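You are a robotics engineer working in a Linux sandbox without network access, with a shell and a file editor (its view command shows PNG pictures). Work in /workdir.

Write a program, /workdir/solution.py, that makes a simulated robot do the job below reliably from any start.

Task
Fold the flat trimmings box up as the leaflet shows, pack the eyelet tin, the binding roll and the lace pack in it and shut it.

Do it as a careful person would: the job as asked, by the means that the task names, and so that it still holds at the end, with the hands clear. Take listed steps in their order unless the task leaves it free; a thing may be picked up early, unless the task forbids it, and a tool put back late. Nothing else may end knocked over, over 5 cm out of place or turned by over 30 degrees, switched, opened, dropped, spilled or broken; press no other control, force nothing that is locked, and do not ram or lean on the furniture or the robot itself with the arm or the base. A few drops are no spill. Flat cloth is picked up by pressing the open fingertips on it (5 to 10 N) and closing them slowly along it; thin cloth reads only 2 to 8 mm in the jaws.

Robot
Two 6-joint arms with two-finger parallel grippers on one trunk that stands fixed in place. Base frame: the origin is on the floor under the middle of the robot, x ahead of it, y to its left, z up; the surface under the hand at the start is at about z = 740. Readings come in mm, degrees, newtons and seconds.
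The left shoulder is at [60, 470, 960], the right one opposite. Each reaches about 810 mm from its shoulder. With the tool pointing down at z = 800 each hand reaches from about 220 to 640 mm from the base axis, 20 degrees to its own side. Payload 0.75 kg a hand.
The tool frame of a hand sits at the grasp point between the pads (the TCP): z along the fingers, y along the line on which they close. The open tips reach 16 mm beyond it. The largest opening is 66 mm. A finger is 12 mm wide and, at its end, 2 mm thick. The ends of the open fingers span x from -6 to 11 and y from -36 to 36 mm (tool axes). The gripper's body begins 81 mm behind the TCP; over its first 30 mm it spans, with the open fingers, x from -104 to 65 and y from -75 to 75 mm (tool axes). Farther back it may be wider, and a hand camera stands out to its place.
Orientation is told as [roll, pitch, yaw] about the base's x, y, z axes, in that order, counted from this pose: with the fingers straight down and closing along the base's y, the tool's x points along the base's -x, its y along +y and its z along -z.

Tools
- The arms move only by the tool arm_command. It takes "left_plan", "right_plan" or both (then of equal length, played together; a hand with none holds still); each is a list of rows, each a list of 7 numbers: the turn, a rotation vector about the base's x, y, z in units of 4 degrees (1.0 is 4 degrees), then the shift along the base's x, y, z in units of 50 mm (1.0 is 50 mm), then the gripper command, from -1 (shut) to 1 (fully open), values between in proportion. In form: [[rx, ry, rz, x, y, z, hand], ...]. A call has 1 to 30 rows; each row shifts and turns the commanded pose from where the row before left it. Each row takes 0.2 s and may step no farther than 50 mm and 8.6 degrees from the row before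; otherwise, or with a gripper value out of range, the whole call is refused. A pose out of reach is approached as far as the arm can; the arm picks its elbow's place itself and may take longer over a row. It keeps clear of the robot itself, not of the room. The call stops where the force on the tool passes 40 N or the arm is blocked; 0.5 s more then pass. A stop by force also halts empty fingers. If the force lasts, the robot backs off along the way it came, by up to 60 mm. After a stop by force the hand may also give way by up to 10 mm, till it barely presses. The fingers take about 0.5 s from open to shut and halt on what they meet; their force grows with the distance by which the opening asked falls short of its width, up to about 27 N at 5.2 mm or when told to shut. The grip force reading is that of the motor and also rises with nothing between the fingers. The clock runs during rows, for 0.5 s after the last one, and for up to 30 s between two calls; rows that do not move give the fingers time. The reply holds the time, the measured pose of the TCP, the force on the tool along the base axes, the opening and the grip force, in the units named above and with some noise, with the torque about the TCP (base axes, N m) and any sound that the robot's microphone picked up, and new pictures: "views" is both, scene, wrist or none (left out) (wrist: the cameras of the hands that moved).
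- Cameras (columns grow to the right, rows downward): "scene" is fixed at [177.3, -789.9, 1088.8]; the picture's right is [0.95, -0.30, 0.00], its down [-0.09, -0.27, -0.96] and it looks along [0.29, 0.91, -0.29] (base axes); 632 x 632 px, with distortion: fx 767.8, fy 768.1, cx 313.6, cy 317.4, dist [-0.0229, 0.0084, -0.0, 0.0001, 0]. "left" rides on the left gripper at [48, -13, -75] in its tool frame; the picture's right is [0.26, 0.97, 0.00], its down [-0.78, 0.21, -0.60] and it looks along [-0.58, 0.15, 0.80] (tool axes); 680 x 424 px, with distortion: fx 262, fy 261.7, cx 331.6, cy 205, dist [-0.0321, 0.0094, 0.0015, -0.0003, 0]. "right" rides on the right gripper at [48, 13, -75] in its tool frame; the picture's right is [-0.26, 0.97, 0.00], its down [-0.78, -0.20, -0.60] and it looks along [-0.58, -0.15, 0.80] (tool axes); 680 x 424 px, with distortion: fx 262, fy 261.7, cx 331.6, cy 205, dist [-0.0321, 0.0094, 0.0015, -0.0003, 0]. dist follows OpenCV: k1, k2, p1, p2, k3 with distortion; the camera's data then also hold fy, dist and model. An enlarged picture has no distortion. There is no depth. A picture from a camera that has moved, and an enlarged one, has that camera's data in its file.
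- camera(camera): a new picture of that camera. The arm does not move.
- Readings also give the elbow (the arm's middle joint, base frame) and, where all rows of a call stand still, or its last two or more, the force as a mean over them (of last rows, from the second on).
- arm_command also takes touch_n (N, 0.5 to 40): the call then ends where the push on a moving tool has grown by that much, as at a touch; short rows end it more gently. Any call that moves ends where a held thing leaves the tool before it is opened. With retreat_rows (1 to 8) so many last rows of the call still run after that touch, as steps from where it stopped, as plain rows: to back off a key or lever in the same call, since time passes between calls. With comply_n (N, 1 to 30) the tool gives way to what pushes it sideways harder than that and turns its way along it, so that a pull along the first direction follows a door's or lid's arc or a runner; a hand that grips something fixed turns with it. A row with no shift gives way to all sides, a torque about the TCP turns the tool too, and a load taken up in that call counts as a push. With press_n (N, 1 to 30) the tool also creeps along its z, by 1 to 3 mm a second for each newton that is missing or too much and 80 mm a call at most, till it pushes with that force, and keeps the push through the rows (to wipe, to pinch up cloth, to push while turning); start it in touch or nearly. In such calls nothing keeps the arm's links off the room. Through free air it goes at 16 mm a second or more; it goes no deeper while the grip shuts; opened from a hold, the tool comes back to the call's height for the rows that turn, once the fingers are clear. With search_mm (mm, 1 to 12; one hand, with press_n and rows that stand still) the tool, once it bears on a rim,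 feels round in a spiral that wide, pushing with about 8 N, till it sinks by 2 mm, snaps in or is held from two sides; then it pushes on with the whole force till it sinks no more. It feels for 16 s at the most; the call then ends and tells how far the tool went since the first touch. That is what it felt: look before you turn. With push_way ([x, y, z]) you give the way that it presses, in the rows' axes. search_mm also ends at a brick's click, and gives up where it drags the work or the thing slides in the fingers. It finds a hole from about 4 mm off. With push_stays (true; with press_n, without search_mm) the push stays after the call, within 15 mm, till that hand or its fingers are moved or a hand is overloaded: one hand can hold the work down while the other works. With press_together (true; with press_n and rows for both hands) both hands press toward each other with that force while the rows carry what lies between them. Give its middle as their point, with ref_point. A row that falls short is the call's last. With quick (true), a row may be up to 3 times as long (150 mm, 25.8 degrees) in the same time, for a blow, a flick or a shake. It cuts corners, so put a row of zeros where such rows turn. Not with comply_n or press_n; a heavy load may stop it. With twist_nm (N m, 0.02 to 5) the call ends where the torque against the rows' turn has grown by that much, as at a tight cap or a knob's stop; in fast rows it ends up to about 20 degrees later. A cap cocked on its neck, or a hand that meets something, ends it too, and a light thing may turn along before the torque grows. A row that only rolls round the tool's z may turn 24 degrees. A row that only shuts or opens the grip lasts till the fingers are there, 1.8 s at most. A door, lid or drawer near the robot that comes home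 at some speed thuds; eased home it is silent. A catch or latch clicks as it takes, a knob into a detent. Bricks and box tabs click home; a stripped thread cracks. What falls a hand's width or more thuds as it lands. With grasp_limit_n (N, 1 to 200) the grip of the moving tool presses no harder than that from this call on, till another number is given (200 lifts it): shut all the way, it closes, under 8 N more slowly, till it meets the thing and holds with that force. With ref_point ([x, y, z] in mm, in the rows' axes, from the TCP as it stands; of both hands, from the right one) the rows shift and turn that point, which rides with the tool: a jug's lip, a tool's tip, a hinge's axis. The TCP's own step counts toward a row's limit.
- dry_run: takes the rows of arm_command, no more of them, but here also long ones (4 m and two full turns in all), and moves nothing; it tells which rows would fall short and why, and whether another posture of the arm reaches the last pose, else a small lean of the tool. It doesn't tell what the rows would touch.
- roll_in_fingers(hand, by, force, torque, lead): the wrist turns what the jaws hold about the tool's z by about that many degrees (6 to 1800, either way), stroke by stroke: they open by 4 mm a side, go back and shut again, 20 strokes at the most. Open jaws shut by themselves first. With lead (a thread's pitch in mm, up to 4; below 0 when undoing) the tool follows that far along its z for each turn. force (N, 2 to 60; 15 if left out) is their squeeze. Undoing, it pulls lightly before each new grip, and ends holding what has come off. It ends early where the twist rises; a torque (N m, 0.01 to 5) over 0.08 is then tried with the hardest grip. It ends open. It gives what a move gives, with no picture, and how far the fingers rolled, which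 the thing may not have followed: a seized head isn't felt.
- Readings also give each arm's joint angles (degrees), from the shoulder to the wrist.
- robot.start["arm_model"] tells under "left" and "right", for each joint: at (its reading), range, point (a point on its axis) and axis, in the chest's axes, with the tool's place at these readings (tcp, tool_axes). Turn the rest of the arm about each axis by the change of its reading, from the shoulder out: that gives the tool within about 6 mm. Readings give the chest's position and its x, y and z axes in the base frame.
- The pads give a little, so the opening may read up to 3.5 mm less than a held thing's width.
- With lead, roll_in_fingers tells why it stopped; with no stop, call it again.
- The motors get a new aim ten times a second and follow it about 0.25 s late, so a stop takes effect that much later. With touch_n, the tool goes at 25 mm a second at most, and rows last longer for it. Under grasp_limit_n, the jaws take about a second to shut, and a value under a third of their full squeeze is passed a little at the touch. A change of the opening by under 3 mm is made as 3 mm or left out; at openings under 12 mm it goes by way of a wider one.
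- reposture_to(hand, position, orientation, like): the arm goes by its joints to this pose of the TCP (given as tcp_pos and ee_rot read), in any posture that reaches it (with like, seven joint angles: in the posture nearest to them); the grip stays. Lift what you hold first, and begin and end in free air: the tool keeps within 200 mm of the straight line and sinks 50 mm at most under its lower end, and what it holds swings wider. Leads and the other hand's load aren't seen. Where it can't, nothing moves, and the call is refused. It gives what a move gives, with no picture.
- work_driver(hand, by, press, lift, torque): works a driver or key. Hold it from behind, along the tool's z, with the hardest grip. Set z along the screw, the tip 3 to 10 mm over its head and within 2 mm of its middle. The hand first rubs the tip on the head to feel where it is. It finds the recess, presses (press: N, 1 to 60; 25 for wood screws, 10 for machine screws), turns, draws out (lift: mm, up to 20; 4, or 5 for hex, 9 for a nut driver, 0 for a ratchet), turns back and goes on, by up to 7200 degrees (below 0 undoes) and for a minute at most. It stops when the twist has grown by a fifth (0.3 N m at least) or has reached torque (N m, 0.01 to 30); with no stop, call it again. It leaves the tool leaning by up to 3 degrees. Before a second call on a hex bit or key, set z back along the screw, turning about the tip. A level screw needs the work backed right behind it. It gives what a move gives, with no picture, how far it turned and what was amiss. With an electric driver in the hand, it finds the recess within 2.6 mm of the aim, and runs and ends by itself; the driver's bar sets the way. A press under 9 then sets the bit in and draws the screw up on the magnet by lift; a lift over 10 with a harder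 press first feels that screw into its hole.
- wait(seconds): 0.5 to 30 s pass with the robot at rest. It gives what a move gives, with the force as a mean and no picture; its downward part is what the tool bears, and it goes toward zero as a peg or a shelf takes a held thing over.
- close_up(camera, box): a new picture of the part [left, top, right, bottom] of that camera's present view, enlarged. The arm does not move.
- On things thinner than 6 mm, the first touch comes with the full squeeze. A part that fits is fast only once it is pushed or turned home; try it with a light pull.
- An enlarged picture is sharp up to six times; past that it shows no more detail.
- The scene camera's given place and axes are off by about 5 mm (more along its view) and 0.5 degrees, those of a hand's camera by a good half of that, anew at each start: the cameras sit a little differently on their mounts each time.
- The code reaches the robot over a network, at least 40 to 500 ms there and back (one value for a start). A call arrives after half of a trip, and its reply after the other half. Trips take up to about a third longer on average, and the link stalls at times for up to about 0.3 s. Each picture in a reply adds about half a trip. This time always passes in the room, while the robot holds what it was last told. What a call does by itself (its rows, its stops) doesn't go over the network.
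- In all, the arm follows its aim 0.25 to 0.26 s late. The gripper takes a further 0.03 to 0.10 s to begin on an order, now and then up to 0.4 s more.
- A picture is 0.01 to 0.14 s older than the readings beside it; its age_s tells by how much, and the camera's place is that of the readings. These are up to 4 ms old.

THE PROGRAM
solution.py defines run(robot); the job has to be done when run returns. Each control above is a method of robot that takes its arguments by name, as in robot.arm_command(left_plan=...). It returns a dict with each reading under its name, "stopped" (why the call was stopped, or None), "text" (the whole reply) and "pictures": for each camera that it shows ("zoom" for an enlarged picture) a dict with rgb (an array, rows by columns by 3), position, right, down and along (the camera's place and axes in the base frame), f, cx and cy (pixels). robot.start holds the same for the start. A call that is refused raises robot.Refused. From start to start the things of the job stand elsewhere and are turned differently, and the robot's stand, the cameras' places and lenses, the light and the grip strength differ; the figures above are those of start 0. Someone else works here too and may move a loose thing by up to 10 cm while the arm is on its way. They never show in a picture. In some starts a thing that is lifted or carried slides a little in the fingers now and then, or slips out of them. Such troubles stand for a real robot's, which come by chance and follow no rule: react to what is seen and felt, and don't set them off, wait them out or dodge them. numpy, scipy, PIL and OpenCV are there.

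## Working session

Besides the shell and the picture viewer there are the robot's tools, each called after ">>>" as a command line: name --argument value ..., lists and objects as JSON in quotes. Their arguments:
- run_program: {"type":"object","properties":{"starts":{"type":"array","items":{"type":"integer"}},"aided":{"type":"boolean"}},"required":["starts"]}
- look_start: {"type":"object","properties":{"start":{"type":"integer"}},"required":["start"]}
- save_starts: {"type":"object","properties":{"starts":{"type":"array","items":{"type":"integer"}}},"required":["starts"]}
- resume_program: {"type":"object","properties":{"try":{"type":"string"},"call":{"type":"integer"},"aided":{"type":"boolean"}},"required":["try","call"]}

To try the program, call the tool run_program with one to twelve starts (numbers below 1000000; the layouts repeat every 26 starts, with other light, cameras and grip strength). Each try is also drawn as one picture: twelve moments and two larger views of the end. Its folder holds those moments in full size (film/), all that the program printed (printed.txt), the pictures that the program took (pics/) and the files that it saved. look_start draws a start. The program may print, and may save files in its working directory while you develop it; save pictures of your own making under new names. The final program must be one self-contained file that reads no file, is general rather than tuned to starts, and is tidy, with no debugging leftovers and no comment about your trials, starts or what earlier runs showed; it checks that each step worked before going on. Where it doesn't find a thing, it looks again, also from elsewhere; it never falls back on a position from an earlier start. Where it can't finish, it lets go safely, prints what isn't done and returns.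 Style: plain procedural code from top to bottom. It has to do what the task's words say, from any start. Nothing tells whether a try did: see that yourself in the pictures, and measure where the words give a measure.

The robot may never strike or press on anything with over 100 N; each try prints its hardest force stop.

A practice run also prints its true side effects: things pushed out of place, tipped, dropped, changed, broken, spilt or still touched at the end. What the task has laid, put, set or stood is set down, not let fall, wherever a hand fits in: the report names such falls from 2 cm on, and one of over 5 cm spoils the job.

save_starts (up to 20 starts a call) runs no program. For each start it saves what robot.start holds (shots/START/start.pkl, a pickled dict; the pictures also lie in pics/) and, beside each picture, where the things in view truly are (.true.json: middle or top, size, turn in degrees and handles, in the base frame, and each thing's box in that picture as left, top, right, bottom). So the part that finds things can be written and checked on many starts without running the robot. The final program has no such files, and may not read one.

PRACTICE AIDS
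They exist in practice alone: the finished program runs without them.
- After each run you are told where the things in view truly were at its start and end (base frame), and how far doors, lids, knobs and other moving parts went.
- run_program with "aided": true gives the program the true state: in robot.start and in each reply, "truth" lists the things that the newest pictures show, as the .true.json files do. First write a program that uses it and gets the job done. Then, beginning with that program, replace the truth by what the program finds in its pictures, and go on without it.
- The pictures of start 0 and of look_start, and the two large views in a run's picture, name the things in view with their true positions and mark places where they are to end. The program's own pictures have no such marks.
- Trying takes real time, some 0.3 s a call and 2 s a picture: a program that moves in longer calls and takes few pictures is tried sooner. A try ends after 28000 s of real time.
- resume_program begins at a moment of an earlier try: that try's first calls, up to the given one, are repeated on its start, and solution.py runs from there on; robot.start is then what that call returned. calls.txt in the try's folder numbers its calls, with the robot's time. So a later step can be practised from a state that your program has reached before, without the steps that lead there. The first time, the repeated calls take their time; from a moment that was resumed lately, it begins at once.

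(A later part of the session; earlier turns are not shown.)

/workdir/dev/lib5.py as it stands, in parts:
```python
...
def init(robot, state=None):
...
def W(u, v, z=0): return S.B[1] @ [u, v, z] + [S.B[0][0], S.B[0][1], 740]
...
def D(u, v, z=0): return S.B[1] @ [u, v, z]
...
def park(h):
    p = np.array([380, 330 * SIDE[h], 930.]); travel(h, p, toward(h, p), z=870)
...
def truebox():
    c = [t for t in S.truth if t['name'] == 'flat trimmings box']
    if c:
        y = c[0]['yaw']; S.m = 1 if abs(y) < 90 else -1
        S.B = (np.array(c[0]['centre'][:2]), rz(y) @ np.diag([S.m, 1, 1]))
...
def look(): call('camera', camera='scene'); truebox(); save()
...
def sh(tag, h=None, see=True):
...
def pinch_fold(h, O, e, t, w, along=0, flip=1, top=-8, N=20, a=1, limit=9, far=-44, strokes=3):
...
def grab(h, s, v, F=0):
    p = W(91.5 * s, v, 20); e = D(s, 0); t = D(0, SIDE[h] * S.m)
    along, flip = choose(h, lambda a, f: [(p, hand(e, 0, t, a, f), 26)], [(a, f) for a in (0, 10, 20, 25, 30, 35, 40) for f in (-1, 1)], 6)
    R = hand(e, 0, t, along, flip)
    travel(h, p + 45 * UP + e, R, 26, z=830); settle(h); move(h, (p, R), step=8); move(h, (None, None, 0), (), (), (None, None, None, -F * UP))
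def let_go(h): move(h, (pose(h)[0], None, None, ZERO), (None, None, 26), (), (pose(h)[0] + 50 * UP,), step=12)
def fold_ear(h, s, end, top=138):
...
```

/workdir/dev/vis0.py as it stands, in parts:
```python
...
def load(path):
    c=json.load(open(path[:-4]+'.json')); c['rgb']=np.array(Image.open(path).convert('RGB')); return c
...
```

```bash
cd /workdir; ls; ls dev; ls runs | tail -8; wc -l dev/lib5.py; cat dev/lib5.py
```

```text
dev
pics
runs
shots
solution.py
start0
tmp
e1.py
e10.py
e11.py
e12.py
e13.py
e14.py
e15.py
e16.py
e17.py
e18.py
e19.py
e2.py
e20.py
e21.py
e22.py
e23.py
e24.py
e25.py
e26.py
e27.py
e28.py
e29.py
e3.py
e30.py
e31.py
e4.py
e5.py
e6.py
e7.py
e8.py
e9.py
fit0.py
kin0.py
lib0.py
lib1.py
lib2.py
lib3.py
lib4.py
lib5.py
mont.py
ped.py
t1.py
t2.py
t3.py
t4.py
t5.py
t6.py
t7.py
t8.py
t9.py
top.py
vis0.py
045_start15
046_start15
047_start15
048_start15
049_start15
050_start15
051_start15
052_start15
305 dev/lib5.py
import pickle, time
import numpy as np
import cv2
from scipy.spatial.transform import Rotation as Rot
np.set_printoptions(precision=1, suppress=True, linewidth=250)
R0 = np.diag([-1.0, 1.0, -1.0]); RT = np.array([[0, 0, 1.], [0, 1, 0], [-1, 0, 0]])
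SIDE = {'left': 1, 'right': -1}; OTHER = {'left': 'right', 'right': 'left'}
UP = np.array([0, 0, 1.]); TIP = np.array([2.5, 0, 16]); ZERO = np.zeros(3)
KP = np.radians([55, 250, 250, 40, 90, 40.])
QLO = np.array([-170, -100, 0, -175, 8, -174.]); QHI = np.array([170, 69, 175, 175, 125, 174.])
class S: pass
norm = np.linalg.norm
def sin(a): return np.sin(np.radians(a))
def cos(a): return np.cos(np.radians(a))
def unit(v): return np.asarray(v, float) / norm(v)
def azim(d): return np.degrees(np.arctan2(d[1], d[0]))
def rv(R): return np.degrees(cv2.Rodrigues(R)[0][:, 0])
def rm(v): return cv2.Rodrigues(np.radians(np.array(v, float)))[0]
def rx(a): return rm([a, 0, 0])
def ry(a): return rm([0, a, 0])
def rz(a): return rm([0, 0, a])
def shoulder(h): return np.array([60, 470 * SIDE[h], 960.])
def fk(h, q):
    A = rz(q[0]); F = A @ ry(q[1] + q[2] - 90); R = F @ rx(q[3]) @ ry(q[4]) @ rx(q[5]) @ RT
    return shoulder(h) + A @ ry(q[1]) @ [59.55, 0, 300] + 300 * F[:, 0] + 199.7 * R[:, 2], R
def ik(h, p, R):
    w = p - 199.7 * R[:, 2] - shoulder(h)
    a = azim(w); d = norm(w); L = np.hypot(59.55, 300)
    el = np.degrees(np.arcsin(w[2] / d)); d = min(d, 605)
    al = np.degrees(np.arccos((L * L + d * d - 9e4) / (2 * L * d))); be = np.degrees(np.arccos((9e4 + d * d - L * L) / (600 * d)))
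    q2 = 90 - el - al - 11.227; q3 = be - el + 90 - q2
    M = (rz(a) @ ry(be - el)).T @ R @ RT.T
    return np.array([a, q2, q3, np.degrees(np.arctan2(M[1, 0], -M[2, 0])), np.degrees(np.arccos(np.clip(M[0, 0], -1, 1))), np.degrees(np.arctan2(M[0, 1], M[0, 2]))])
def read_q(h, r=None):
    r = r or S.r
    return ik(h, np.array(r[h + '_tcp_pos']), Rot.from_euler('xyz', r[h + '_ee_rot'], degrees=True).as_matrix() @ R0)
def pose(h, r=None):
    p, R = fk(h, read_q(h, r) + S.off[h]); return p + R @ TIP, R
def q_for(h, p, R): return ik(h, np.array(p, float) - R @ TIP, R) - S.off[h]
def margin(h, p, R):
    q = q_for(h, p, R)
    if norm(fk(h, q + S.off[h])[0] + R @ TIP - p) > 0.5: return -99
    return min((q - QLO).min(), (QHI - q).min())
def arm(h, q):
    A = rz(q[0]); F = A @ ry(q[1] + q[2] - 90); G = F @ rx(q[3]); p, R = fk(h, q)
    sh = shoulder(h); el = sh + A @ ry(q[1]) @ [59.55, 0, 300]; wr = el + 300 * F[:, 0]
    ax = np.array([A[:, 2], A[:, 1], A[:, 1], F[:, 0], G[:, 1], R[:, 2]]); o = np.array([sh, sh, el, wr, wr, wr])
    lever = lambda c: np.cross(ax, c - o) / 1000
    g = -9.81 * (0.8 * lever(sh + A @ ry(q[1]) @ [20, 0, 210])[:, 2] * [0, 1, 0, 0, 0, 0] + 0.6 * lever(el + 170 * F[:, 0])[:, 2] * [0, 1, 1, 0, 0, 0] + lever(wr + 80 * R[:, 2] - 10 * R[:, 0])[:, 2])
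    return lever(p + R @ TIP), g * [0, 0.125, 0.125, 0.6, 0.45, 1.0], np.array([0.1, 0.15 + 0.083 * abs(g[1]), 0.43, 0.17, 0.2, 0.15])
def stiffness(h):
    J = arm(h, read_q(h))[0]; return np.linalg.inv(J.T @ np.diag(1 / np.degrees(KP)) @ J) / 1000
def call(name, **kw):
    r = getattr(S.robot, name)(**kw); S.n += 1
    if 'left_tcp_pos' in r: S.r = r
    if 'truth' in r and r.get('pictures'): S.truth = list({t['name']: t for t in S.truth + r['truth']}.values())
    return r
def save(): pickle.dump({k: v for k, v in vars(S).items() if k[0] != '_' and k not in ('robot', 'r')}, open('state%d.pkl' % S.n, 'wb'))
def init(robot, state=None):
    S.robot = robot; S.r = robot.start; S.n = 0; S.truth = S.r.get('truth')
    if state:
        for k, v in pickle.load(open(state, 'rb')).items(): setattr(S, k, v)
        return
    S.qc = {}; S.goal = {}; S.bias = {h: np.zeros(6) for h in SIDE}; S.gap = {h: 66 for h in SIDE}; truebox()
    for h in SIDE:
        p = np.round(S.r[h + '_tcp_pos']); call('reposture_to', hand=h, position=list(p), orientation=[0, 0, 0])
        S.qc[h] = ik(h, p, R0); S.goal[h] = [*pose(h), ZERO]
def go(paths, step=25, rest=0, turn=6, views='none', **kw):
    """paths: hand -> list of (tip, orientation, gap, force); None keeps the last value"""
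    m = len(next(iter(paths.values()))); rows = {h: [] for h in paths}
    qm = {h: read_q(h) for h in paths}; sg = {}
    for h in paths:
        J, sag, play = arm(h, qm[h])
        sg[h] = np.clip((S.qc[h] - S.bias[h] + sag - qm[h] - J @ S.goal[h][2] / KP) / play, -1, 1)
    for i in range(m):
        seg = {}
        for h, path in paths.items():
            p, R, g, F = (tuple(path[i]) + (None,) * 4)[:4]; p0, Ra, F0 = S.goal[h]
            seg[h] = (p0, Ra, F0, p0 if p is None else np.array(p, float), Ra if R is None else R, S.gap[h] if g is None else g, F0 if F is None else np.array(F, float))
        n = max(1, *[int(np.ceil(max(norm(p - p0) / step, norm(rv(R @ Ra.T)) / turn, norm(F - F0) / 6))) for p0, Ra, F0, p, R, g, F in seg.values()])
        for k in range(1, n + 1):
            C = {}
            for h, (p0, Ra, F0, p, R, g, F) in seg.items():
                pk, Rk = p0 + (p - p0) * k / n, rm(rv(R @ Ra.T) * k / n) @ Ra
                q = q_for(h, pk, Rk); J, sag, play = arm(h, q)
                f = F0 + (F - F0) * k / n
                if f[2] < -3.5: sg[h] = np.clip((q - q_for(h, p0 + (p - p0) * (k - 1) / n, rm(rv(R @ Ra.T) * (k - 1) / n) @ Ra)) / 0.12, -1, 1)
                else: sg[h] = np.clip(sg[h] + (q - qm[h]) / 0.12, -1, 1)
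                qm[h] = q
                C[h] = c = q - sag + play * sg[h] + J @ f / KP + S.bias[h]
                if (c < QLO).any() or (c > QHI).any() or margin(h, pk, Rk) < -50: raise RuntimeError('limit %s %s %s' % (h, c, pk))
            P = {h: (fk(h, S.qc[h]), fk(h, C[h])) for h in C}
            d = {h: np.r_[rv(b[1] @ a[1].T) / 4, (b[0] - a[0]) / 50] for h, (a, b) in P.items()}
            parts = max(int(max(norm(x[:3]) / 2.1, norm(x[3:]) / 0.98)) + 1 for x in d.values())
            for h in C: rows[h] += [list(d[h] / parts) + [seg[h][5] / 33 - 1]] * parts; S.qc[h] = C[h]
        for h, (p0, Ra, F0, p, R, g, F) in seg.items(): S.goal[h] = [p, R, F]; S.gap[h] = g
    for h in rows: rows[h] += [[0] * 6 + [S.gap[h] / 33 - 1]] * rest
    N = len(rows[h])
    for i in range(0, N, 30):
        call('arm_command', views=views if i + 30 >= N else 'none', **{h + '_plan': [[float(x) for x in q] for q in v[i:i + 30]] for h, v in rows.items()}, **kw)
        for k in S.r:
            if 'reach' in k or 'short' in k or 'clear' in k: log('REACH', k, S.r[k]); S.lost |= set(paths)
        for l in S.r['text'].split('\n'):
            if 'sound' in l or 'click' in l: log('SOUND', l)
        if S.r['stopped']:
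            log('STOP', S.r['stopped']); S.lost |= set(paths)
            for h in paths: S.qc[h] = read_q(h); S.goal[h] = [*pose(h), ZERO]
            break
    save()
    return S.r
def move(h, *path, **kw): return go({h: path}, **kw)
def settle(h, n=2, tol=1.2):
    for i in range(n):
        if norm(S.goal[h][0] - pose(h)[0]) < tol: break
        S.bias[h] = S.bias[h] + 0.6 * (q_for(h, *S.goal[h][:2]) - read_q(h)); move(h, ())
def W(u, v, z=0): return S.B[1] @ [u, v, z] + [S.B[0][0], S.B[0][1], 740]
def Lc(p): return S.B[1].T @ (p - [S.B[0][0], S.B[0][1], 740])
def D(u, v, z=0): return S.B[1] @ [u, v, z]
def toward(h, p, tilt=None, daz=0, roll=0):
    d = p - shoulder(h)
    return rz(azim(d) + daz) @ ry(-np.clip((norm(d[:2]) - 430) / 6.5, 0, 45) if tilt is None else -tilt) @ rz(roll) @ R0
def hand(e, lean, t, along=0, flip=1):
    """closing along e; body leans toward e by lean and toward t by along; the camera is on t's side unless flip is -1"""
    z = -(cos(along) * (cos(lean) * UP + sin(lean) * e) + sin(along) * t); y = cos(lean) * e - sin(lean) * UP
    y = y * np.sign(np.cross(y, z) @ t) * flip
    return np.array([np.cross(y, z), y, z]).T
def home(h): return np.array([380, 330 * SIDE[h], 930.])
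def travel(h, p, R, g=None, z=870):
    p0, Ra, _ = S.goal[h]; o = OTHER[h]; other = balls(o, *S.goal[o][:2], S.gap[o]); S.bias[h] = np.zeros(6)
    def fit(p, R):
        p = np.r_[p[:2], max(p[2], z)]
        for i in range(30):
            if margin(h, p, R) > 2: break
            p = p + unit((shoulder(h) - p) * [1, 1, 0]) * 6
        return p
    a, b = fit(p0, Ra), fit(p, R); move(h, (a, Ra, None, ZERO), step=20) if h in S.lost else None
    if h in S.lost:
        S.lost.discard(h); c, Rc = fk(h, q_for(h, a + 10 * UP, Ra)); c = np.round(c); S.qc[h] = ik(h, c, Rc)
        call('reposture_to', hand=h, position=list(c), orientation=list(Rot.from_matrix(Rc @ R0).as_euler('xyz', degrees=True)), like=list(np.insert(S.qc[h], 2, 0)))
    for back in (0, 0.2, 0.4, 0.7, 1):
        Q = [q_for(h, x, Rx) for x, Rx in ((a, Ra), (a + (home(h) - a) * back, Ra), (b + (home(h) - b) * back, R), (b, R))]; path = [(a, Ra, None, ZERO)]
        for qa, qb in zip(Q, Q[1:]):
            n = int(abs(qb - qa).max() / 12 + 0.99)
            for k in range(1, n + 1):
                t, Rk = fk(h, qa + (qb - qa) * k / n + S.off[h]); t = t + Rk @ TIP; t[2] = max(t[2], z); path.append((t, Rk, g))
        room = [apart(balls(h, *x[:2], 66), other) for x in path]
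        if min(room) > min(20, room[0] - 2, room[-1] - 2): break
    if min(room) < 0: raise RuntimeError('hands would meet %s' % np.round(room))
    move(h, *path, (p, R, g), step=35, turn=8)
def park(h):
    p = np.array([380, 330 * SIDE[h], 930.]); travel(h, p, toward(h, p), z=870)
def hold(h, u, v, tilt=None, daz=0, roll=0, F=18, z=2.9):
    p = W(u, v, z); R = toward(h, p, tilt, daz, roll); p = p + UP * (6 * abs(R[2, 0]) + 2 * abs(R[2, 1]))
    travel(h, p + UP * 25, R, 0); move(h, (p, R), (None, None, None, -F * UP), step=6)
def unhold(*hs, up=25):
    go({h: [(pose(h)[0], None, None, ZERO), (pose(h)[0] + UP * up,)] for h in hs}, step=8)
def drag(C, yaw, pts, F=13):
    for h in pts: hold(h, *pts[h], F=F)
    c0, y0 = np.r_[S.B[0], 0], azim(S.B[1][:, 0]); c1 = np.r_[C, 0]; p0 = {h: pose(h)[0] for h in pts}
    def at(h, t): return c0 + (c1 - c0) * t + rz((yaw - y0) * t) @ (p0[h] - c0)
    n = int(max(norm(at(h, 1) - p0[h]) for h in pts) / 12) + 1; push = {h: 3 * unit(at(h, 0.1) - p0[h]) for h in pts}
    for k in range(1, n + 6):
        aim = {h: at(h, min(k / n, 1)) for h in pts}
        go({h: [(aim[h], toward(h, aim[h]), 0, push[h] - F * UP)] for h in pts}, step=6)
        e = {h: (aim[h] - pose(h)[0]) * [1, 1, 0] for h in pts}; line = unit((aim['left'] - aim['right']) * [1, 1, 0]); s = (e['left'] - e['right']) @ line / 2
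        if k >= n and max(norm(e[h] - SIDE[h] * s * line) for h in pts) < 3: break
        for h in pts:
            f = (push[h] + 0.6 * stiffness(h) @ (e[h] - SIDE[h] * s * line)) * [1, 1, 0]; push[h] = f * min(1, 8 / norm(f))
    unhold(*pts)
def finger(h, e):
    """inner corner of the fingertip on e's side"""
    p, R = pose(h); return p + R[:, 1] * np.sign(R[:, 1] @ e) * S.r[h + '_finger_gap'] / 2
def mid(c, R, e, gap): return c - R[:, 1] * np.sign(R[:, 1] @ e) * gap / 2
# ---- development only
def log(*a): print(*a, file=open('log.txt', 'a'))
def truebox():
    c = [t for t in S.truth if t['name'] == 'flat trimmings box']
    if c:
        y = c[0]['yaw']; S.m = 1 if abs(y) < 90 else -1
        S.B = (np.array(c[0]['centre'][:2]), rz(y) @ np.diag([S.m, 1, 1]))
def angle(name): return ([t['now'] for t in S.truth if t['name'][19:] == name] + [0])[0]
def look(): call('camera', camera='scene'); truebox(); save()
def wait(s): call('wait', seconds=s); save()
def sh(tag, h=None, see=True):
    if see: call('camera', camera='scene'); save()
    B0 = S.B; truebox(); T = {t['name'][19:]: t for t in S.truth}
    ang = ' '.join('%s=%.0f' % (''.join(w[0] for w in k.split()), t['now']) for k, t in T.items() if 'now' in t and abs(t['now']) > 1.4)
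    box = np.ravel([t['centre'] + [t['yaw'], t['tilt']] for t in S.truth if t['name'] == 'flat trimmings box']).astype(int)
    if h:
        P, R = pose(h); g = S.r[h + '_finger_gap']
        log(S.n, tag, h[0], Lc(P + R[:, 1] * g / 2), Lc(P - R[:, 1] * g / 2) if g > 1 else '', 'err', Lc(P) - Lc(S.goal[h][0]), 'g', g, S.r[h + '_gripper_force'], ang, box)
    else: log(S.n, tag, ang, box)
    S.B = B0
def balls(h, p, R, gap):
    q = q_for(h, p, R); t = p - R @ TIP; L = []
    for s in (1, -1):
        L += [(2.5, s * (gap / 2 + 2), 12, 5), (0, s * (gap / 2 + 7), -10, 11), (-4, s * (gap / 2 + 12), -35, 17), (-6, s * (gap / 2 + 15), -62, 20), (0, s * 28, -95, 24), (0, s * 56, -95, 22)]
    L += [(0, 0, -95, 24), (-80, 0, -112, 31), (-40, 0, -128, 18), (50, -13 * SIDE[h], -80, 18), (0, 0, -135, 34), (0, 0, -170, 32), (0, 0, -200, 30)]
    L = np.array(L, float); L[:, :3] = L[:, :3] @ R.T + t
    el = shoulder(h) + rz(q[0]) @ ry(q[1]) @ [59.55, 0, 300]; wr = t - 199.7 * R[:, 2]
    return np.r_[L, [np.r_[wr + (el - wr) * k, 28] for k in (.15, .3, .5, .7)]]
def apart(A, B): return (norm(A[:, None, :3] - B[:, :3], axis=2) - A[:, None, 3] - B[:, 3]).min()
def clear(): return round(apart(*[balls(h, *pose(h), S.r[h + '_finger_gap']) for h in SIDE]))
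S.off = {'left': np.array([-0.8, 1.0, -1.5, 2.1, 1.6, 0.5]), 'right': np.array([-0.2, -0.4, 0.8, 1.0, -1.1, 2.8])}
def squeeze(h, O, e, t, w, along=0, flip=1, top=-24, N=20, limit=8, a=13, see=False):
    gap = min(w + a + 7, 65)
    def about(c, lean, g, shut=None):
        R = hand(e, lean, t, along, flip); return mid(c, R, -e, g), R, shut
    c = O - a * e + (2.9 + 6 * sin(along)) * UP; high = c + (gap * sin(7) - 2.9) * UP
    travel(h, *about(high + 22 * UP, 7, gap, gap), z=830); move(h, about(high + 5 * UP, 7, gap), step=5); settle(h)
    move(h, about(high, 7, gap), (None, None, None, -10 * UP), (), (), step=3); table = finger(h, e)[2]
    move(h, about(c, 2.6, gap), about(c, -2, gap), (None, None, None, -N * UP), (), turn=2.5); c = finger(h, -e)
    level = -2 + np.degrees((finger(h, e)[2] - table) / gap); log('level', level, table, c[2])
    move(h, about(c, level, gap), (), turn=2.5); sh('pressed', h, False)
    move(h, *[about(c + e * max(0, d - 7) * 0.6, level + 0.04 * d, gap - min(d, 7 + (d - 7) * 0.6), gap - d) for d in (3.5, 7, 10.5, 14)], (), ()); sh('closed', h, False)
    move(h, (None, None, 0), (), (), grasp_limit_n=limit)
    g = S.r[h + '_finger_gap']; c = finger(h, -e); sh('shut', h, False); a = g - w
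    for l in np.linspace(0, top, 7)[1:]: move(h, about(c, l, a * cos(l) + np.sqrt(w * w - (a * sin(l)) ** 2)), turn=3); sh('leaned', h, see)
    g = S.r[h + '_finger_gap']; c = finger(h, -e)
    move(h, about(c, top, g + 8, g + 8), (None, None, None, ZERO), about(c + 15 * UP, top, g + 8), grasp_limit_n=200)
    return g
def pinch_fold(h, O, e, t, w, along=0, flip=1, top=-8, N=20, a=1, limit=9, far=-44, strokes=3):
    gap = w + a + 8
    def about(c, lean, g, shut=None):
        R = hand(e, lean, t, along, flip); return mid(c, R, -e, g), R, shut
    c = O - a * e + (2.9 + 6 * sin(along)) * UP; high = c + (gap * sin(8) - 2.9) * UP
    travel(h, *about(high + 22 * UP, 8, gap, gap), z=830); move(h, about(high + 5 * UP, 8, gap), step=5); settle(h)
    move(h, about(high, 8, gap), (None, None, None, -10 * UP), (), (), step=3); table = finger(h, e)[2]
    move(h, about(c, 3.2, gap), about(c, -2, gap), (None, None, None, -N * UP), (), turn=2.5); c = finger(h, -e)
    level = -2 + np.degrees((finger(h, e)[2] - table) / gap); log('level', level, table, c[2])
    for stroke in range(strokes):
        move(h, about(c, level, gap), (), turn=5); g = gap
        while g > 3:
            g = max(g - 6, 3); move(h, about(c, level, g, g), (), grasp_limit_n=15)
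            if S.r[h + '_finger_gap'] > g + 2: break
        g = S.r[h + '_finger_gap']
        move(h, about(c, level, g, 0), (), (), grasp_limit_n=limit); g = S.r[h + '_finger_gap']
        move(h, *[about(c, l, g - 2 * l / far) for l in np.linspace(0, far, 4)[1:]], (), turn=3); sh('leaned', h)
        move(h, about(c, far, gap, gap), (), grasp_limit_n=200); level = -1
    move(h, about(c, -10, gap), (None, None, None, ZERO), about(c + 55 * UP, 0, gap), step=12); sh('rest')
def crank(h, at, angles, push=1.0, slope=0.02, most=9):
    """at(a) -> tip, orientation, way of pushing"""
    last = angles[0]
    for a in angles:
        p, R, n = at(a); push += slope * (a - last); last = a
        for again in range(3):
            move(h, (p, R, None, push * n), step=5); lag = (p - pose(h)[0]) @ n
            push = np.clip(push + 0.7 * lag / (n @ np.linalg.inv(stiffness(h)) @ n), 0, most)
            if S.verbose: sh((a, round(push, 1)), h)
            if lag < 7: break
        else: log('stalled', a); break
    return push
def sweeper(O, e, R, gap, along, radii):
    def at(a):
        r = np.interp(a, *radii); n = cos(a) * UP - sin(a) * e
        return mid(O + r * (cos(a) * e + sin(a) * UP) + 1.45 * (UP - n) + 6 * sin(along) * abs(n[2]) * UP, R, e, gap), R, n
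    return at
def glide(h, p, R=None, step=6, gain=0.6):
    p0 = S.goal[h][0]; n = int(norm(p - p0) / step + 0.99)
    for k in range(1, n + 1):
        S.bias[h] = S.bias[h] + gain * (q_for(h, *S.goal[h][:2]) - read_q(h)); move(h, (p0 + (p - p0) * k / n, R), step=3)
        if S.verbose: sh('glide', h, False)
S.verbose = 0; S.lost = set()
def scoop(h, O, e, R, w, gap, along):
    def c(r, z): return mid(O + r * e + (z + 6 * sin(along)) * UP, R, e, gap)
    travel(h, c(w + 25, 12), R, gap, z=790); move(h, (c(w + 19, 5), R), step=3); glide(h, c(w + 7, 3)); glide(h, c(w - 5, 3))
def room(h, p, R, gap=0):
    if margin(h, p, R) < -50: return -50
    q = q_for(h, p, R); mine = balls(h, p, R, gap); o = OTHER[h]; body = mine[12:]
    return min(65 - q[1], q[4] - 17, 120 - q[4], 168 - abs(q[5]), 168 - abs(q[3]), (apart(mine, balls(o, *S.goal[o][:2], S.gap[o])) - 8) / 2, (body[:, 2] - body[:, 3]).min() - 760)
def choose(h, poses, options, enough=4):
    scores = [min(room(h, *x) for x in poses(*o)) for o in options]
    k = int(np.argmax(np.minimum(scores, enough))); log('choose', options[k], round(scores[k], 1)); return options[k]
def fold_side(h, s, spot, top=146):
    e = D(s, 0); t = D(0, s); v = -48 if s < 0 else 25
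    if abs(angle(sname(s, 'side'))) < 8:
        O = W(91.5 * s, v)
        along, flip = choose(h, lambda a, f: [(O + 15 * e + 12 * UP, hand(e, l, t, a, f), 60) for l in (3, -28)], [(a, 1) for a in (10, 15, 20, 25, 30)])
        log(squeeze(h, O, e, t, 43.2, along, flip, -30)); look()
    O = W(91.5 * s, v * 0.7); travel(h, O + 70 * e + 60 * UP, hand(e, 20, t, 0 if s < 0 else 35), 30, z=800)
    hold(OTHER[h], *spot, F=20)
    rad = ([0, 30, 60, 130], [37, 36, 30, 27])
    lean, along, flip = choose(h, lambda l, a, f: [(mid(O + 68 * e + 8 * UP, hand(e, l, t, a, f), e, 30), hand(e, l, t, a, f), 30)] + [sweeper(O, e, hand(e, l, t, a, f), 30, a, rad)(x)[:2] + (30,) for x in (10, 90, top)], [(l, a, f) for l in (25, 20) for a in (0, 10, -10, 20, 25, 30, 35, 40) for f in (1, -1)])
    R = hand(e, lean, t, along, flip); scoop(h, O, e, R, 43.2, 30, abs(along))
    at = sweeper(O, e, R, 30, abs(along), rad)
    f = crank(h, at, [8, 18, 30, 45, 60, 75, 90, 105, 118, 130, 140, top - 4, top, top]); wait(5); sh(('top', round(f, 1)), h)
    move(h, *[at(a)[:2] + (None, ZERO) for a in (130, 110, 90, 75)], (at(75)[0] + 35 * UP,), step=8); look(); sh('rest', None, False)
def sname(s, what): return ('left ' if s * S.m < 0 else 'right ') + what
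def grab(h, s, v, F=0):
    p = W(91.5 * s, v, 20); e = D(s, 0); t = D(0, SIDE[h] * S.m)
    along, flip = choose(h, lambda a, f: [(p, hand(e, 0, t, a, f), 26)], [(a, f) for a in (0, 10, 20, 25, 30, 35, 40) for f in (-1, 1)], 6)
    R = hand(e, 0, t, along, flip)
    travel(h, p + 45 * UP + e, R, 26, z=830); settle(h); move(h, (p, R), step=8); move(h, (None, None, 0), (), (), (None, None, None, -F * UP))
def let_go(h): move(h, (pose(h)[0], None, None, ZERO), (None, None, 26), (), (pose(h)[0] + 50 * UP,), step=12)
def fold_ear(h, s, end, top=138):
    out = D(0, end); inw = D(-s, 0); r = 38 if end > 0 else 44
    name = sname(s, 'front ear' if end < 0 else 'back ear')
    def at(a, R):
        n = cos(a) * inw - sin(a) * out; over = max(0, 0.15 + 0.25 * abs(R[:, 1] @ n) - R[:, 2] @ n)
        return W(91.5 * s, 65.7 * end, 15) + r * (cos(a) * out + sin(a) * inw) - (1.5 + 6 * abs(R[:, 0] @ n) + 2 * abs(R[:, 1] @ n) + 22 * over) * n, R, n
    along, lean, flip = choose(h, lambda a, l, f: [at(x, hand(out, l, -inw, a, f))[:2] for x in (-20, 45, 90, top)], [(a, l, f) for a in (20, 14, -20, -25, -30, -35) for l in (15, 5, 25, 35) for f in (1, -1)], 2)
    R = hand(out, lean, -inw, along, flip); a0 = min(angle(name), 0) - 14
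    travel(h, at(a0, R)[0] - 40 * R[:, 2], R, 0, z=830); move(h, at(a0, R)[:2], step=8)
    f = crank(h, lambda a: at(a, R), [*range(0, top - 5, 12), top, top], 0.3, 0.003, 4); wait(4); sh(('top', round(f, 1)), h)
    move(h, *[at(a, R)[:2] + (None, ZERO) for a in (115, 95, 70)], (at(70, R)[0] - 45 * R[:, 2],), step=8); sh('rest', h)
```

```bash
cd /workdir/dev; cat e31.py; echo ------; cat e28.py; echo -----; cat ../runs/052_start15/log.txt | sed 's/array//g;s/np.float64//g' | tail -60
```

```text
def run(robot):
    init(robot,'/workdir/runs/050_start15/state120.pkl'); truebox()
    hold('right',-10,-45,roll=-90,F=18)
    fold_ear('left',-1,1); look(); fold_ear('left',1,1); park('left'); unhold('right'); park('right'); look()
    grab('left',1,35,6); sh('grabbed','left'); truebox()
    fold_ear('right',1,-1); travel('right',W(-110,-120,70),S.goal['right'][1]); let_go('left'); look()
    hold('left',0,45,roll=90,F=18)
    fold_ear('right',-1,-1); unhold('left'); park('left'); look()
    pinch_fold('right',W(0,-118.8),D(0,-1),D(-1,0),41.2,20,1)
------
def follow(h, path, most=6, gain=0.6):
    F = ZERO
    for p, R, g, push, tag in path:
        move(h, (p, R, g, F + push), step=5, turn=4)
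        F = F + gain * stiffness(h) @ (p - pose(h)[0]); F = F * min(1, most / norm(F))
        if S.verbose: sh((tag, (S.B[1].T @ F).round(1)), h)
def run(robot):
    init(robot,'/workdir/runs/047_start15/state291.pkl'); truebox()
    h='right'; e=D(0,-1); t=D(-1,0); i0=35
    travel(h,W(0,-175,50),hand(e,40,t,10),0,z=800); hold('left',0,35,roll=90,F=20); S.verbose=1
    key=np.array([(-8,0,i0,40,0),(0,0,i0,40,0),(20,6,i0+12,40,8),(45,8,i0+18,38,25),(68,10,i0+24,35,40),(87,14,65,35,42),(90,45,68,30,39),(90,70,68,20,32),(90,88,70,10,24),(90,80,88,3,15)],float)
    def at(k,along=10,flip=1):
        f,c,i,lean,gap=[np.interp(k,range(len(key)),x) for x in key.T]
        d=lambda a: cos(a)*e+sin(a)*UP
        B=W(0,-69,1.45)+43.1*d(max(f,0))+6.7*d(f+c)+41.2*d(f+c+i)-14*d(max(f+c+i,112-lean))-1.45*d(f+c+i+90)+2*e*(f<80)-min(f,0)*1.5*e
        R=hand(e,lean,t,along,flip)
        return mid(B,R,-e,gap),R,gap,0*UP,(round(f),round(c),round(i))
    along,flip=choose(h,lambda a,f:[at(k,a,f)[:3] for k in (0,4,6,9)],[(a,f) for a in (0,10,15,20,25,30) for f in (1,-1)],2)
    move(h,at(0,along,flip)[:3],step=10)
    follow(h,[at(k,along,flip) for k in np.arange(1,9.1,0.5)],5)
    move(h,(W(0,-65.7,20),hand(e,0,t,along,flip),0,ZERO),(),(),views='both'); sh('pinched',h)
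    move(h,(None,None,30),(),(pose(h)[0]+50*UP,),step=10,views='both'); sh('released',h)
-----
choose (20, 15, 1) 6.2
140 ('top', (0.4)) l [-53.3  48.8  14.5]  err [ 0.7  0.5 -0.5] g 0.0 14.2 rs=82 lfe=-12 ls=82 lbe=138 [430   8 741  29   0]
142 rest l [-74.1  95.9  53.9]  err [-1.1  1.1 -1.9] g 0.0 14.0 rs=82 lfe=-12 ls=79 lbe=80 [430   8 741  29   0]
choose (20, 15, 1) 14.5
162 ('top', (0.6)) l [53.7 48.2 14.5]  err [-0.4 -0.1 -0.5] g 0.0 14.2 rbe=143 rs=78 lfe=-12 ls=79 lbe=80 [430   8 741  29   0]
164 rest l [71.  95.6 53.3]  err [-2.   0.8 -2.6] g 0.0 14.0 rbe=84 rs=74 lfe=-12 ls=79 lbe=80 [430   8 741  29   0]
choose (0, -1) 6.1
174 grabbed l [88.8 35.3 18.3] [90.9 35.2 18.3] err [-0.5  0.9 -1.7] g 2.1 20.3 rbe=84 rs=89 lfe=-12 ls=79 lbe=80 [431   8 742  30   0]
choose (-35, 5, 1) 0.6
193 ('top', (0.6)) r [ 60.8 -34.8  14.4]  err [-0.3  2.  -0.6] g 0.0 15.6 rfe=144 rbe=84 rs=90 lfe=-12 ls=79 lbe=80 [428   7 741  29   0]
195 rest r [  34.  -100.4   48.7]  err [-0.9 -0.8 -3.1] g 0.0 16.2 rfe=84 rbe=84 rs=90 lfe=-12 ls=78 lbe=80 [428   7 741  29   0]
```

```bash
cd /workdir; ls runs/052_start15 runs/052_start15/film runs/052_start15/pics | head -60; ls tmp pics; python3 -c "
import json
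d=json.load(open('shots/15/pics/000_scene.true.json'))
for t in d['things']: print(t)
"
```

```text
runs/052_start15:
calls.txt
film
film.png
log.txt
pics
printed.txt
solution.py
state121.pkl
state122.pkl
state123.pkl
state124.pkl
state125.pkl
state126.pkl
state127.pkl
state128.pkl
state129.pkl
state130.pkl
state131.pkl
state132.pkl
state133.pkl
state134.pkl
state135.pkl
state136.pkl
state137.pkl
state138.pkl
state139.pkl
state140.pkl
state141.pkl
state142.pkl
state143.pkl
state145.pkl
state146.pkl
state147.pkl
state148.pkl
state149.pkl
state150.pkl
state151.pkl
state152.pkl
state153.pkl
state154.pkl
state155.pkl
state156.pkl
state157.pkl
state158.pkl
state159.pkl
state160.pkl
state161.pkl
state162.pkl
state163.pkl
state164.pkl
state165.pkl
state166.pkl
state167.pkl
state168.pkl
state169.pkl
state170.pkl
state171.pkl
state172.pkl
state173.pkl
pics:

tmp:
a.png
b.png
sc.png
{'name': 'flat trimmings box', 'centre': [474.0, -16.0, 741.0], 'size': [183.0, 138.0, 3.0], 'yaw': -10.0, 'tilt': 0, 'foot_top_z': [740.0, 743.0], 'box': [222, 313, 337, 362]}
{'name': 'eyelet tin', 'centre': [379.0, 342.0, 748.0], 'size': [51.0, 51.0, 17.0], 'yaw': -113.0, 'tilt': 0, 'foot_top_z': [740.0, 757.0], 'box': [291, 456, 331, 493]}
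{'name': 'flat trimmings box inside', 'top': [475.0, -15.0, 743.0], 'size': [156.0, 101.0], 'yaw': -10.0}
{'name': 'binding roll', 'centre': [629.0, 287.0, 748.0], 'size': [52.0, 49.0, 16.0], 'yaw': 77.0, 'tilt': 0, 'foot_top_z': [740.0, 756.0], 'box': [122, 417, 161, 451]}
{'name': 'lace pack', 'centre': [426.0, -299.0, 748.0], 'size': [90.0, 28.0, 17.0], 'yaw': 54.0, 'tilt': 0, 'foot_top_z': [740.0, 757.0], 'box': [303, 262, 337, 283]}
{'name': 'flat trimmings box lid flap', 'centre': [517.0, 238.0, 741.0], 'handles': [[519.0, 247.0, 741.0]], 'moves': 'turns', 'axis': [0.99, -0.17, 0.0], 'pivot': [514.0, 221.0, 741.0], 'now': 0.0, 'shut_open': [90.0, 0.0], 'box': [179, 404, 282, 437]}
{'name': 'flat trimmings box left lid wing', 'centre': [402.0, 177.0, 741.0], 'handles': [[393.0, 189.0, 741.0]], 'moves': 'turns', 'axis': [0.17, 0.99, 0.0], 'pivot': [418.0, 172.0, 741.0], 'now': 0.0, 'shut_open': [90.0, 0.0], 'box': [288, 377, 323, 421]}
{'name': 'flat trimmings box left front ear', 'centre': [348.0, -89.0, 741.0], 'handles': [[353.0, -111.0, 741.0]], 'moves': 'turns', 'axis': [-0.99, 0.17, 0.0], 'pivot': [351.0, -62.0, 741.0], 'now': -0.0, 'shut_open': [90.0, 0.0], 'box': [338, 312, 361, 327]}
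{'name': 'flat trimmings box lid', 'centre': [504.0, 158.0, 741.0], 'moves': 'turns', 'axis': [0.99, -0.17, 0.0], 'pivot': [493.0, 94.0, 741.0], 'now': 0.0, 'shut_open': [90.0, 0.0], 'box': [179, 360, 310, 423]}
{'name': 'flat trimmings box left side', 'centre': [363.0, 2.0, 741.0], 'moves': 'turns', 'axis': [0.17, 0.99, 0.0], 'pivot': [384.0, -1.0, 741.0], 'now': 0.0, 'shut_open': [90.0, 0.0], 'box': [319, 325, 358, 365]}
{'name': 'flat trimmings box front wall', 'centre': [459.0, -106.0, 741.0], 'moves': 'turns', 'axis': [-0.99, 0.17, 0.0], 'pivot': [463.0, -84.0, 741.0], 'now': -0.0, 'shut_open': [90.0, 0.0], 'box': [250, 304, 342, 324]}
{'name': 'flat trimmings box wall top', 'centre': [455.0, -130.0, 741.0], 'moves': 'turns', 'axis': [-0.99, 0.17, 0.0], 'pivot': [456.0, -127.0, 741.0], 'now': -0.0, 'shut_open': [90.0, 0.0], 'box': [259, 302, 341, 313]}
{'name': 'flat trimmings box inner wall', 'centre': [451.0, -154.0, 741.0], 'handles': [[449.0, -167.0, 741.0]], 'moves': 'turns', 'axis': [-0.99, 0.17, 0.0], 'pivot': [455.0, -134.0, 741.0], 'now': 0.0, 'shut_open': [90.0, 0.0], 'box': [260, 295, 344, 313]}
{'name': 'flat trimmings box left back ear', 'centre': [378.0, 91.0, 741.0], 'handles': [[390.0, 108.0, 741.0]], 'moves': 'turns', 'axis': [0.99, -0.17, 0.0], 'pivot': [373.0, 67.0, 741.0], 'now': 0.0, 'shut_open': [90.0, 0.0], 'box': [313, 361, 341, 380]}
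{'name': 'flat trimmings box back wall', 'centre': [489.0, 73.0, 741.0], 'moves': 'turns', 'axis': [0.99, -0.17, 0.0], 'pivot': [486.0, 52.0, 741.0], 'now': -0.0, 'shut_open': [90.0, 0.0], 'box': [212, 348, 318, 376]}
{'name': 'flat trimmings box right lid wing', 'centre': [606.0, 143.0, 741.0], 'handles': [[618.0, 151.0, 741.0]], 'moves': 'turns', 'axis': [-0.17, -0.99, 0.0], 'pivot': [589.0, 143.0, 741.0], 'now': 0.0, 'shut_open': [90.0, 0.0], 'box': [165, 361, 212, 401]}
```

View /workdir/start0/pics/000_scene.png

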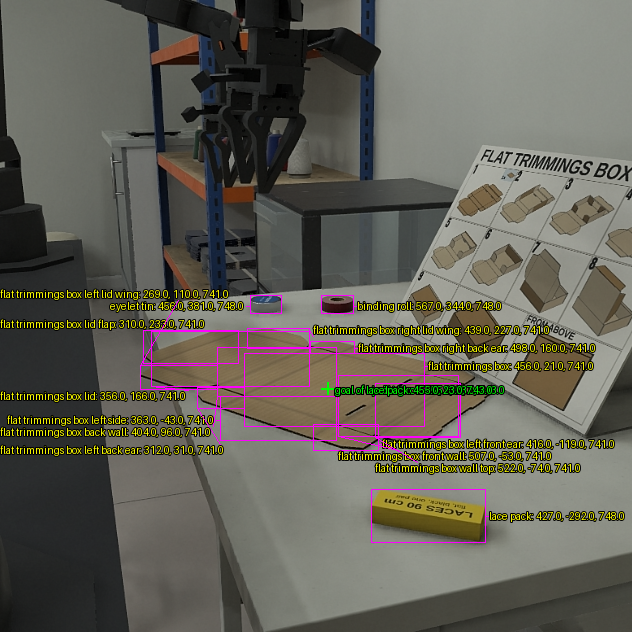

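```bash
cd /workdir/dev; cat > e32.py <<'E'
def run(robot):
    init(robot,'/workdir/runs/052_start15/state195.pkl'); truebox()
    park('right'); let_go('left'); look()
    grab('left',-1,35,6); sh('grabbed','left'); truebox()
    fold_ear('right',-1,-1); park('right'); let_go('left'); park('left'); look(); sh('ears')
    pinch_fold('right',W(0,-118.8),D(0,-1),D(-1,0),41.2,20,1)
E
cat lib5.py e32.py > ../solution.py
```

```text
(no output)
```

>>> resume_program --try "052_start15" --call 195 --aided true

```text
start 15: the program ran to its end; ended at 483 s after 67 calls; force stops 0; side effects: none; picture: runs/053_start15/film.png
truly, at the start (base frame, mm): flat trimmings box middle [474.0, -16.0, 741.0], turned -10.0 degrees; eyelet tin middle [379.0, 342.0, 748.0], turned -113.0 degrees; flat trimmings box inside top [475.0, -15.0, 743.0], turned -10.0 degrees; binding roll middle [629.0, 287.0, 748.0], turned 77.0 degrees; lace pack middle [426.0, -299.0, 748.0], turned 54.0 degrees; flat trimmings box lid flap middle [517.0, 238.0, 741.0], turned to 0.0 degrees (shut 90.0, open 0.0); flat trimmings box left lid wing middle [402.0, 177.0, 741.0], turned to 0.0 degrees (shut 90.0, open 0.0); flat trimmings box left front ear middle [348.0, -89.0, 741.0], turned to -0.0 degrees (shut 90.0, open 0.0); flat trimmings box lid middle [504.0, 158.0, 741.0], turned to 0.0 degrees (shut 90.0, open 0.0); flat trimmings box left side middle [363.0, 2.0, 741.0], turned to 0.0 degrees (shut 90.0, open 0.0); flat trimmings box front wall middle [459.0, -106.0, 741.0], turned to -0.0 degrees (shut 90.0, open 0.0); flat trimmings box wall top middle [455.0, -130.0, 741.0], turned to -0.0 degrees (shut 90.0, open 0.0); flat trimmings box inner wall middle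 [451.0, -154.0, 741.0], turned to 0.0 degrees (shut 90.0, open 0.0); flat trimmings box left back ear middle [378.0, 91.0, 741.0], turned to 0.0 degrees (shut 90.0, open 0.0); flat trimmings box back wall middle [489.0, 73.0, 741.0], turned to -0.0 degrees (shut 90.0, open 0.0); flat trimmings box right lid wing middle [606.0, 143.0, 741.0], turned to 0.0 degrees (shut 90.0, open 0.0)
truly, at the end (base frame, mm): flat trimmings box middle [432.0, 2.0, 742.0], turned 29.0 degrees; eyelet tin middle [379.0, 342.0, 748.0], turned -113.0 degrees; binding roll middle [629.0, 287.0, 748.0], turned 77.0 degrees; flat trimmings box inner wall middle [500.0, -119.0, 751.0], turned to 26.9 degrees (shut 90.0, open 0.0); flat trimmings box wall top middle [489.0, -99.0, 742.0], turned to -0.4 degrees (shut 90.0, open 0.0); flat trimmings box front wall middle [477.0, -77.0, 742.0], turned to -0.2 degrees (shut 90.0, open 0.0); flat trimmings box left front ear middle [409.0, -93.0, 765.0], turned to 78.3 degrees (shut 90.0, open 0.0); flat trimmings box right front ear middle [525.0, -25.0, 767.0], turned to 84.1 degrees (shut 90.0, open 0.0); flat trimmings box right side middle [514.0, 48.0, 763.0], turned to 82.2 degrees (shut 90.0, open 0.0); flat trimmings box left side middle [351.0, -44.0, 763.0], turned to 86.6 degrees (shut 90.0, open 0.0); flat trimmings box right back ear middle [460.0, 96.0, 766.0], turned to 83.4 degrees (shut 90.0, open 0.0); flat trimmings box left back ear middle [338.0, 29.0, 764.0], turned to 79.6 degrees (shut 90.0, open 0.0); flat trimmings box lid flap middle [306.0, 226.0, 742.0], turned to 0.1 degrees (shut 90.0, open 0.0); flat trimmings box back wall middle [388.0, 81.0, 742.0], turned to 0.1 degrees (shut 90.0, open 0.0); flat trimmings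 box right lid wing middle [434.0, 208.0, 742.0], turned to 0.1 degrees (shut 90.0, open 0.0); flat trimmings box lid middle [346.0, 155.0, 741.0], turned to 0.0 degrees (shut 90.0, open 0.0)
truly, parts that move: flat trimmings box lid flap turns from 90 (shut) to 0 (open) degrees: 0 at the start, 0 to 0.1 on the way, 0.1 at the end; flat trimmings box left lid wing turns from 90 (shut) to 0 (open) degrees: 0 at the start, 0 to 0 on the way, -0 at the end; flat trimmings box left front ear turns from 90 (shut) to 0 (open) degrees: -0 at the start, -12.4 to 137.1 on the way, 78.3 at the end; flat trimmings box lid turns from 90 (shut) to 0 (open) degrees: 0 at the start, -0.1 to 0.1 on the way, 0 at the end; flat trimmings box left side turns from 90 (shut) to 0 (open) degrees: 0 at the start, 0 to 93.2 on the way, 86.6 at the end; flat trimmings box front wall turns from 90 (shut) to 0 (open) degrees: -0 at the start, -0.5 to 0.5 on the way, -0.2 at the end; flat trimmings box wall top turns from 90 (shut) to 0 (open) degrees: -0 at the start, -0.9 to 2.6 on the way, -0.4 at the end; flat trimmings box inner wall turns from 90 (shut) to 0 (open) degrees: 0 at the start, 0 to 60 on the way, 26.9 at the end
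```

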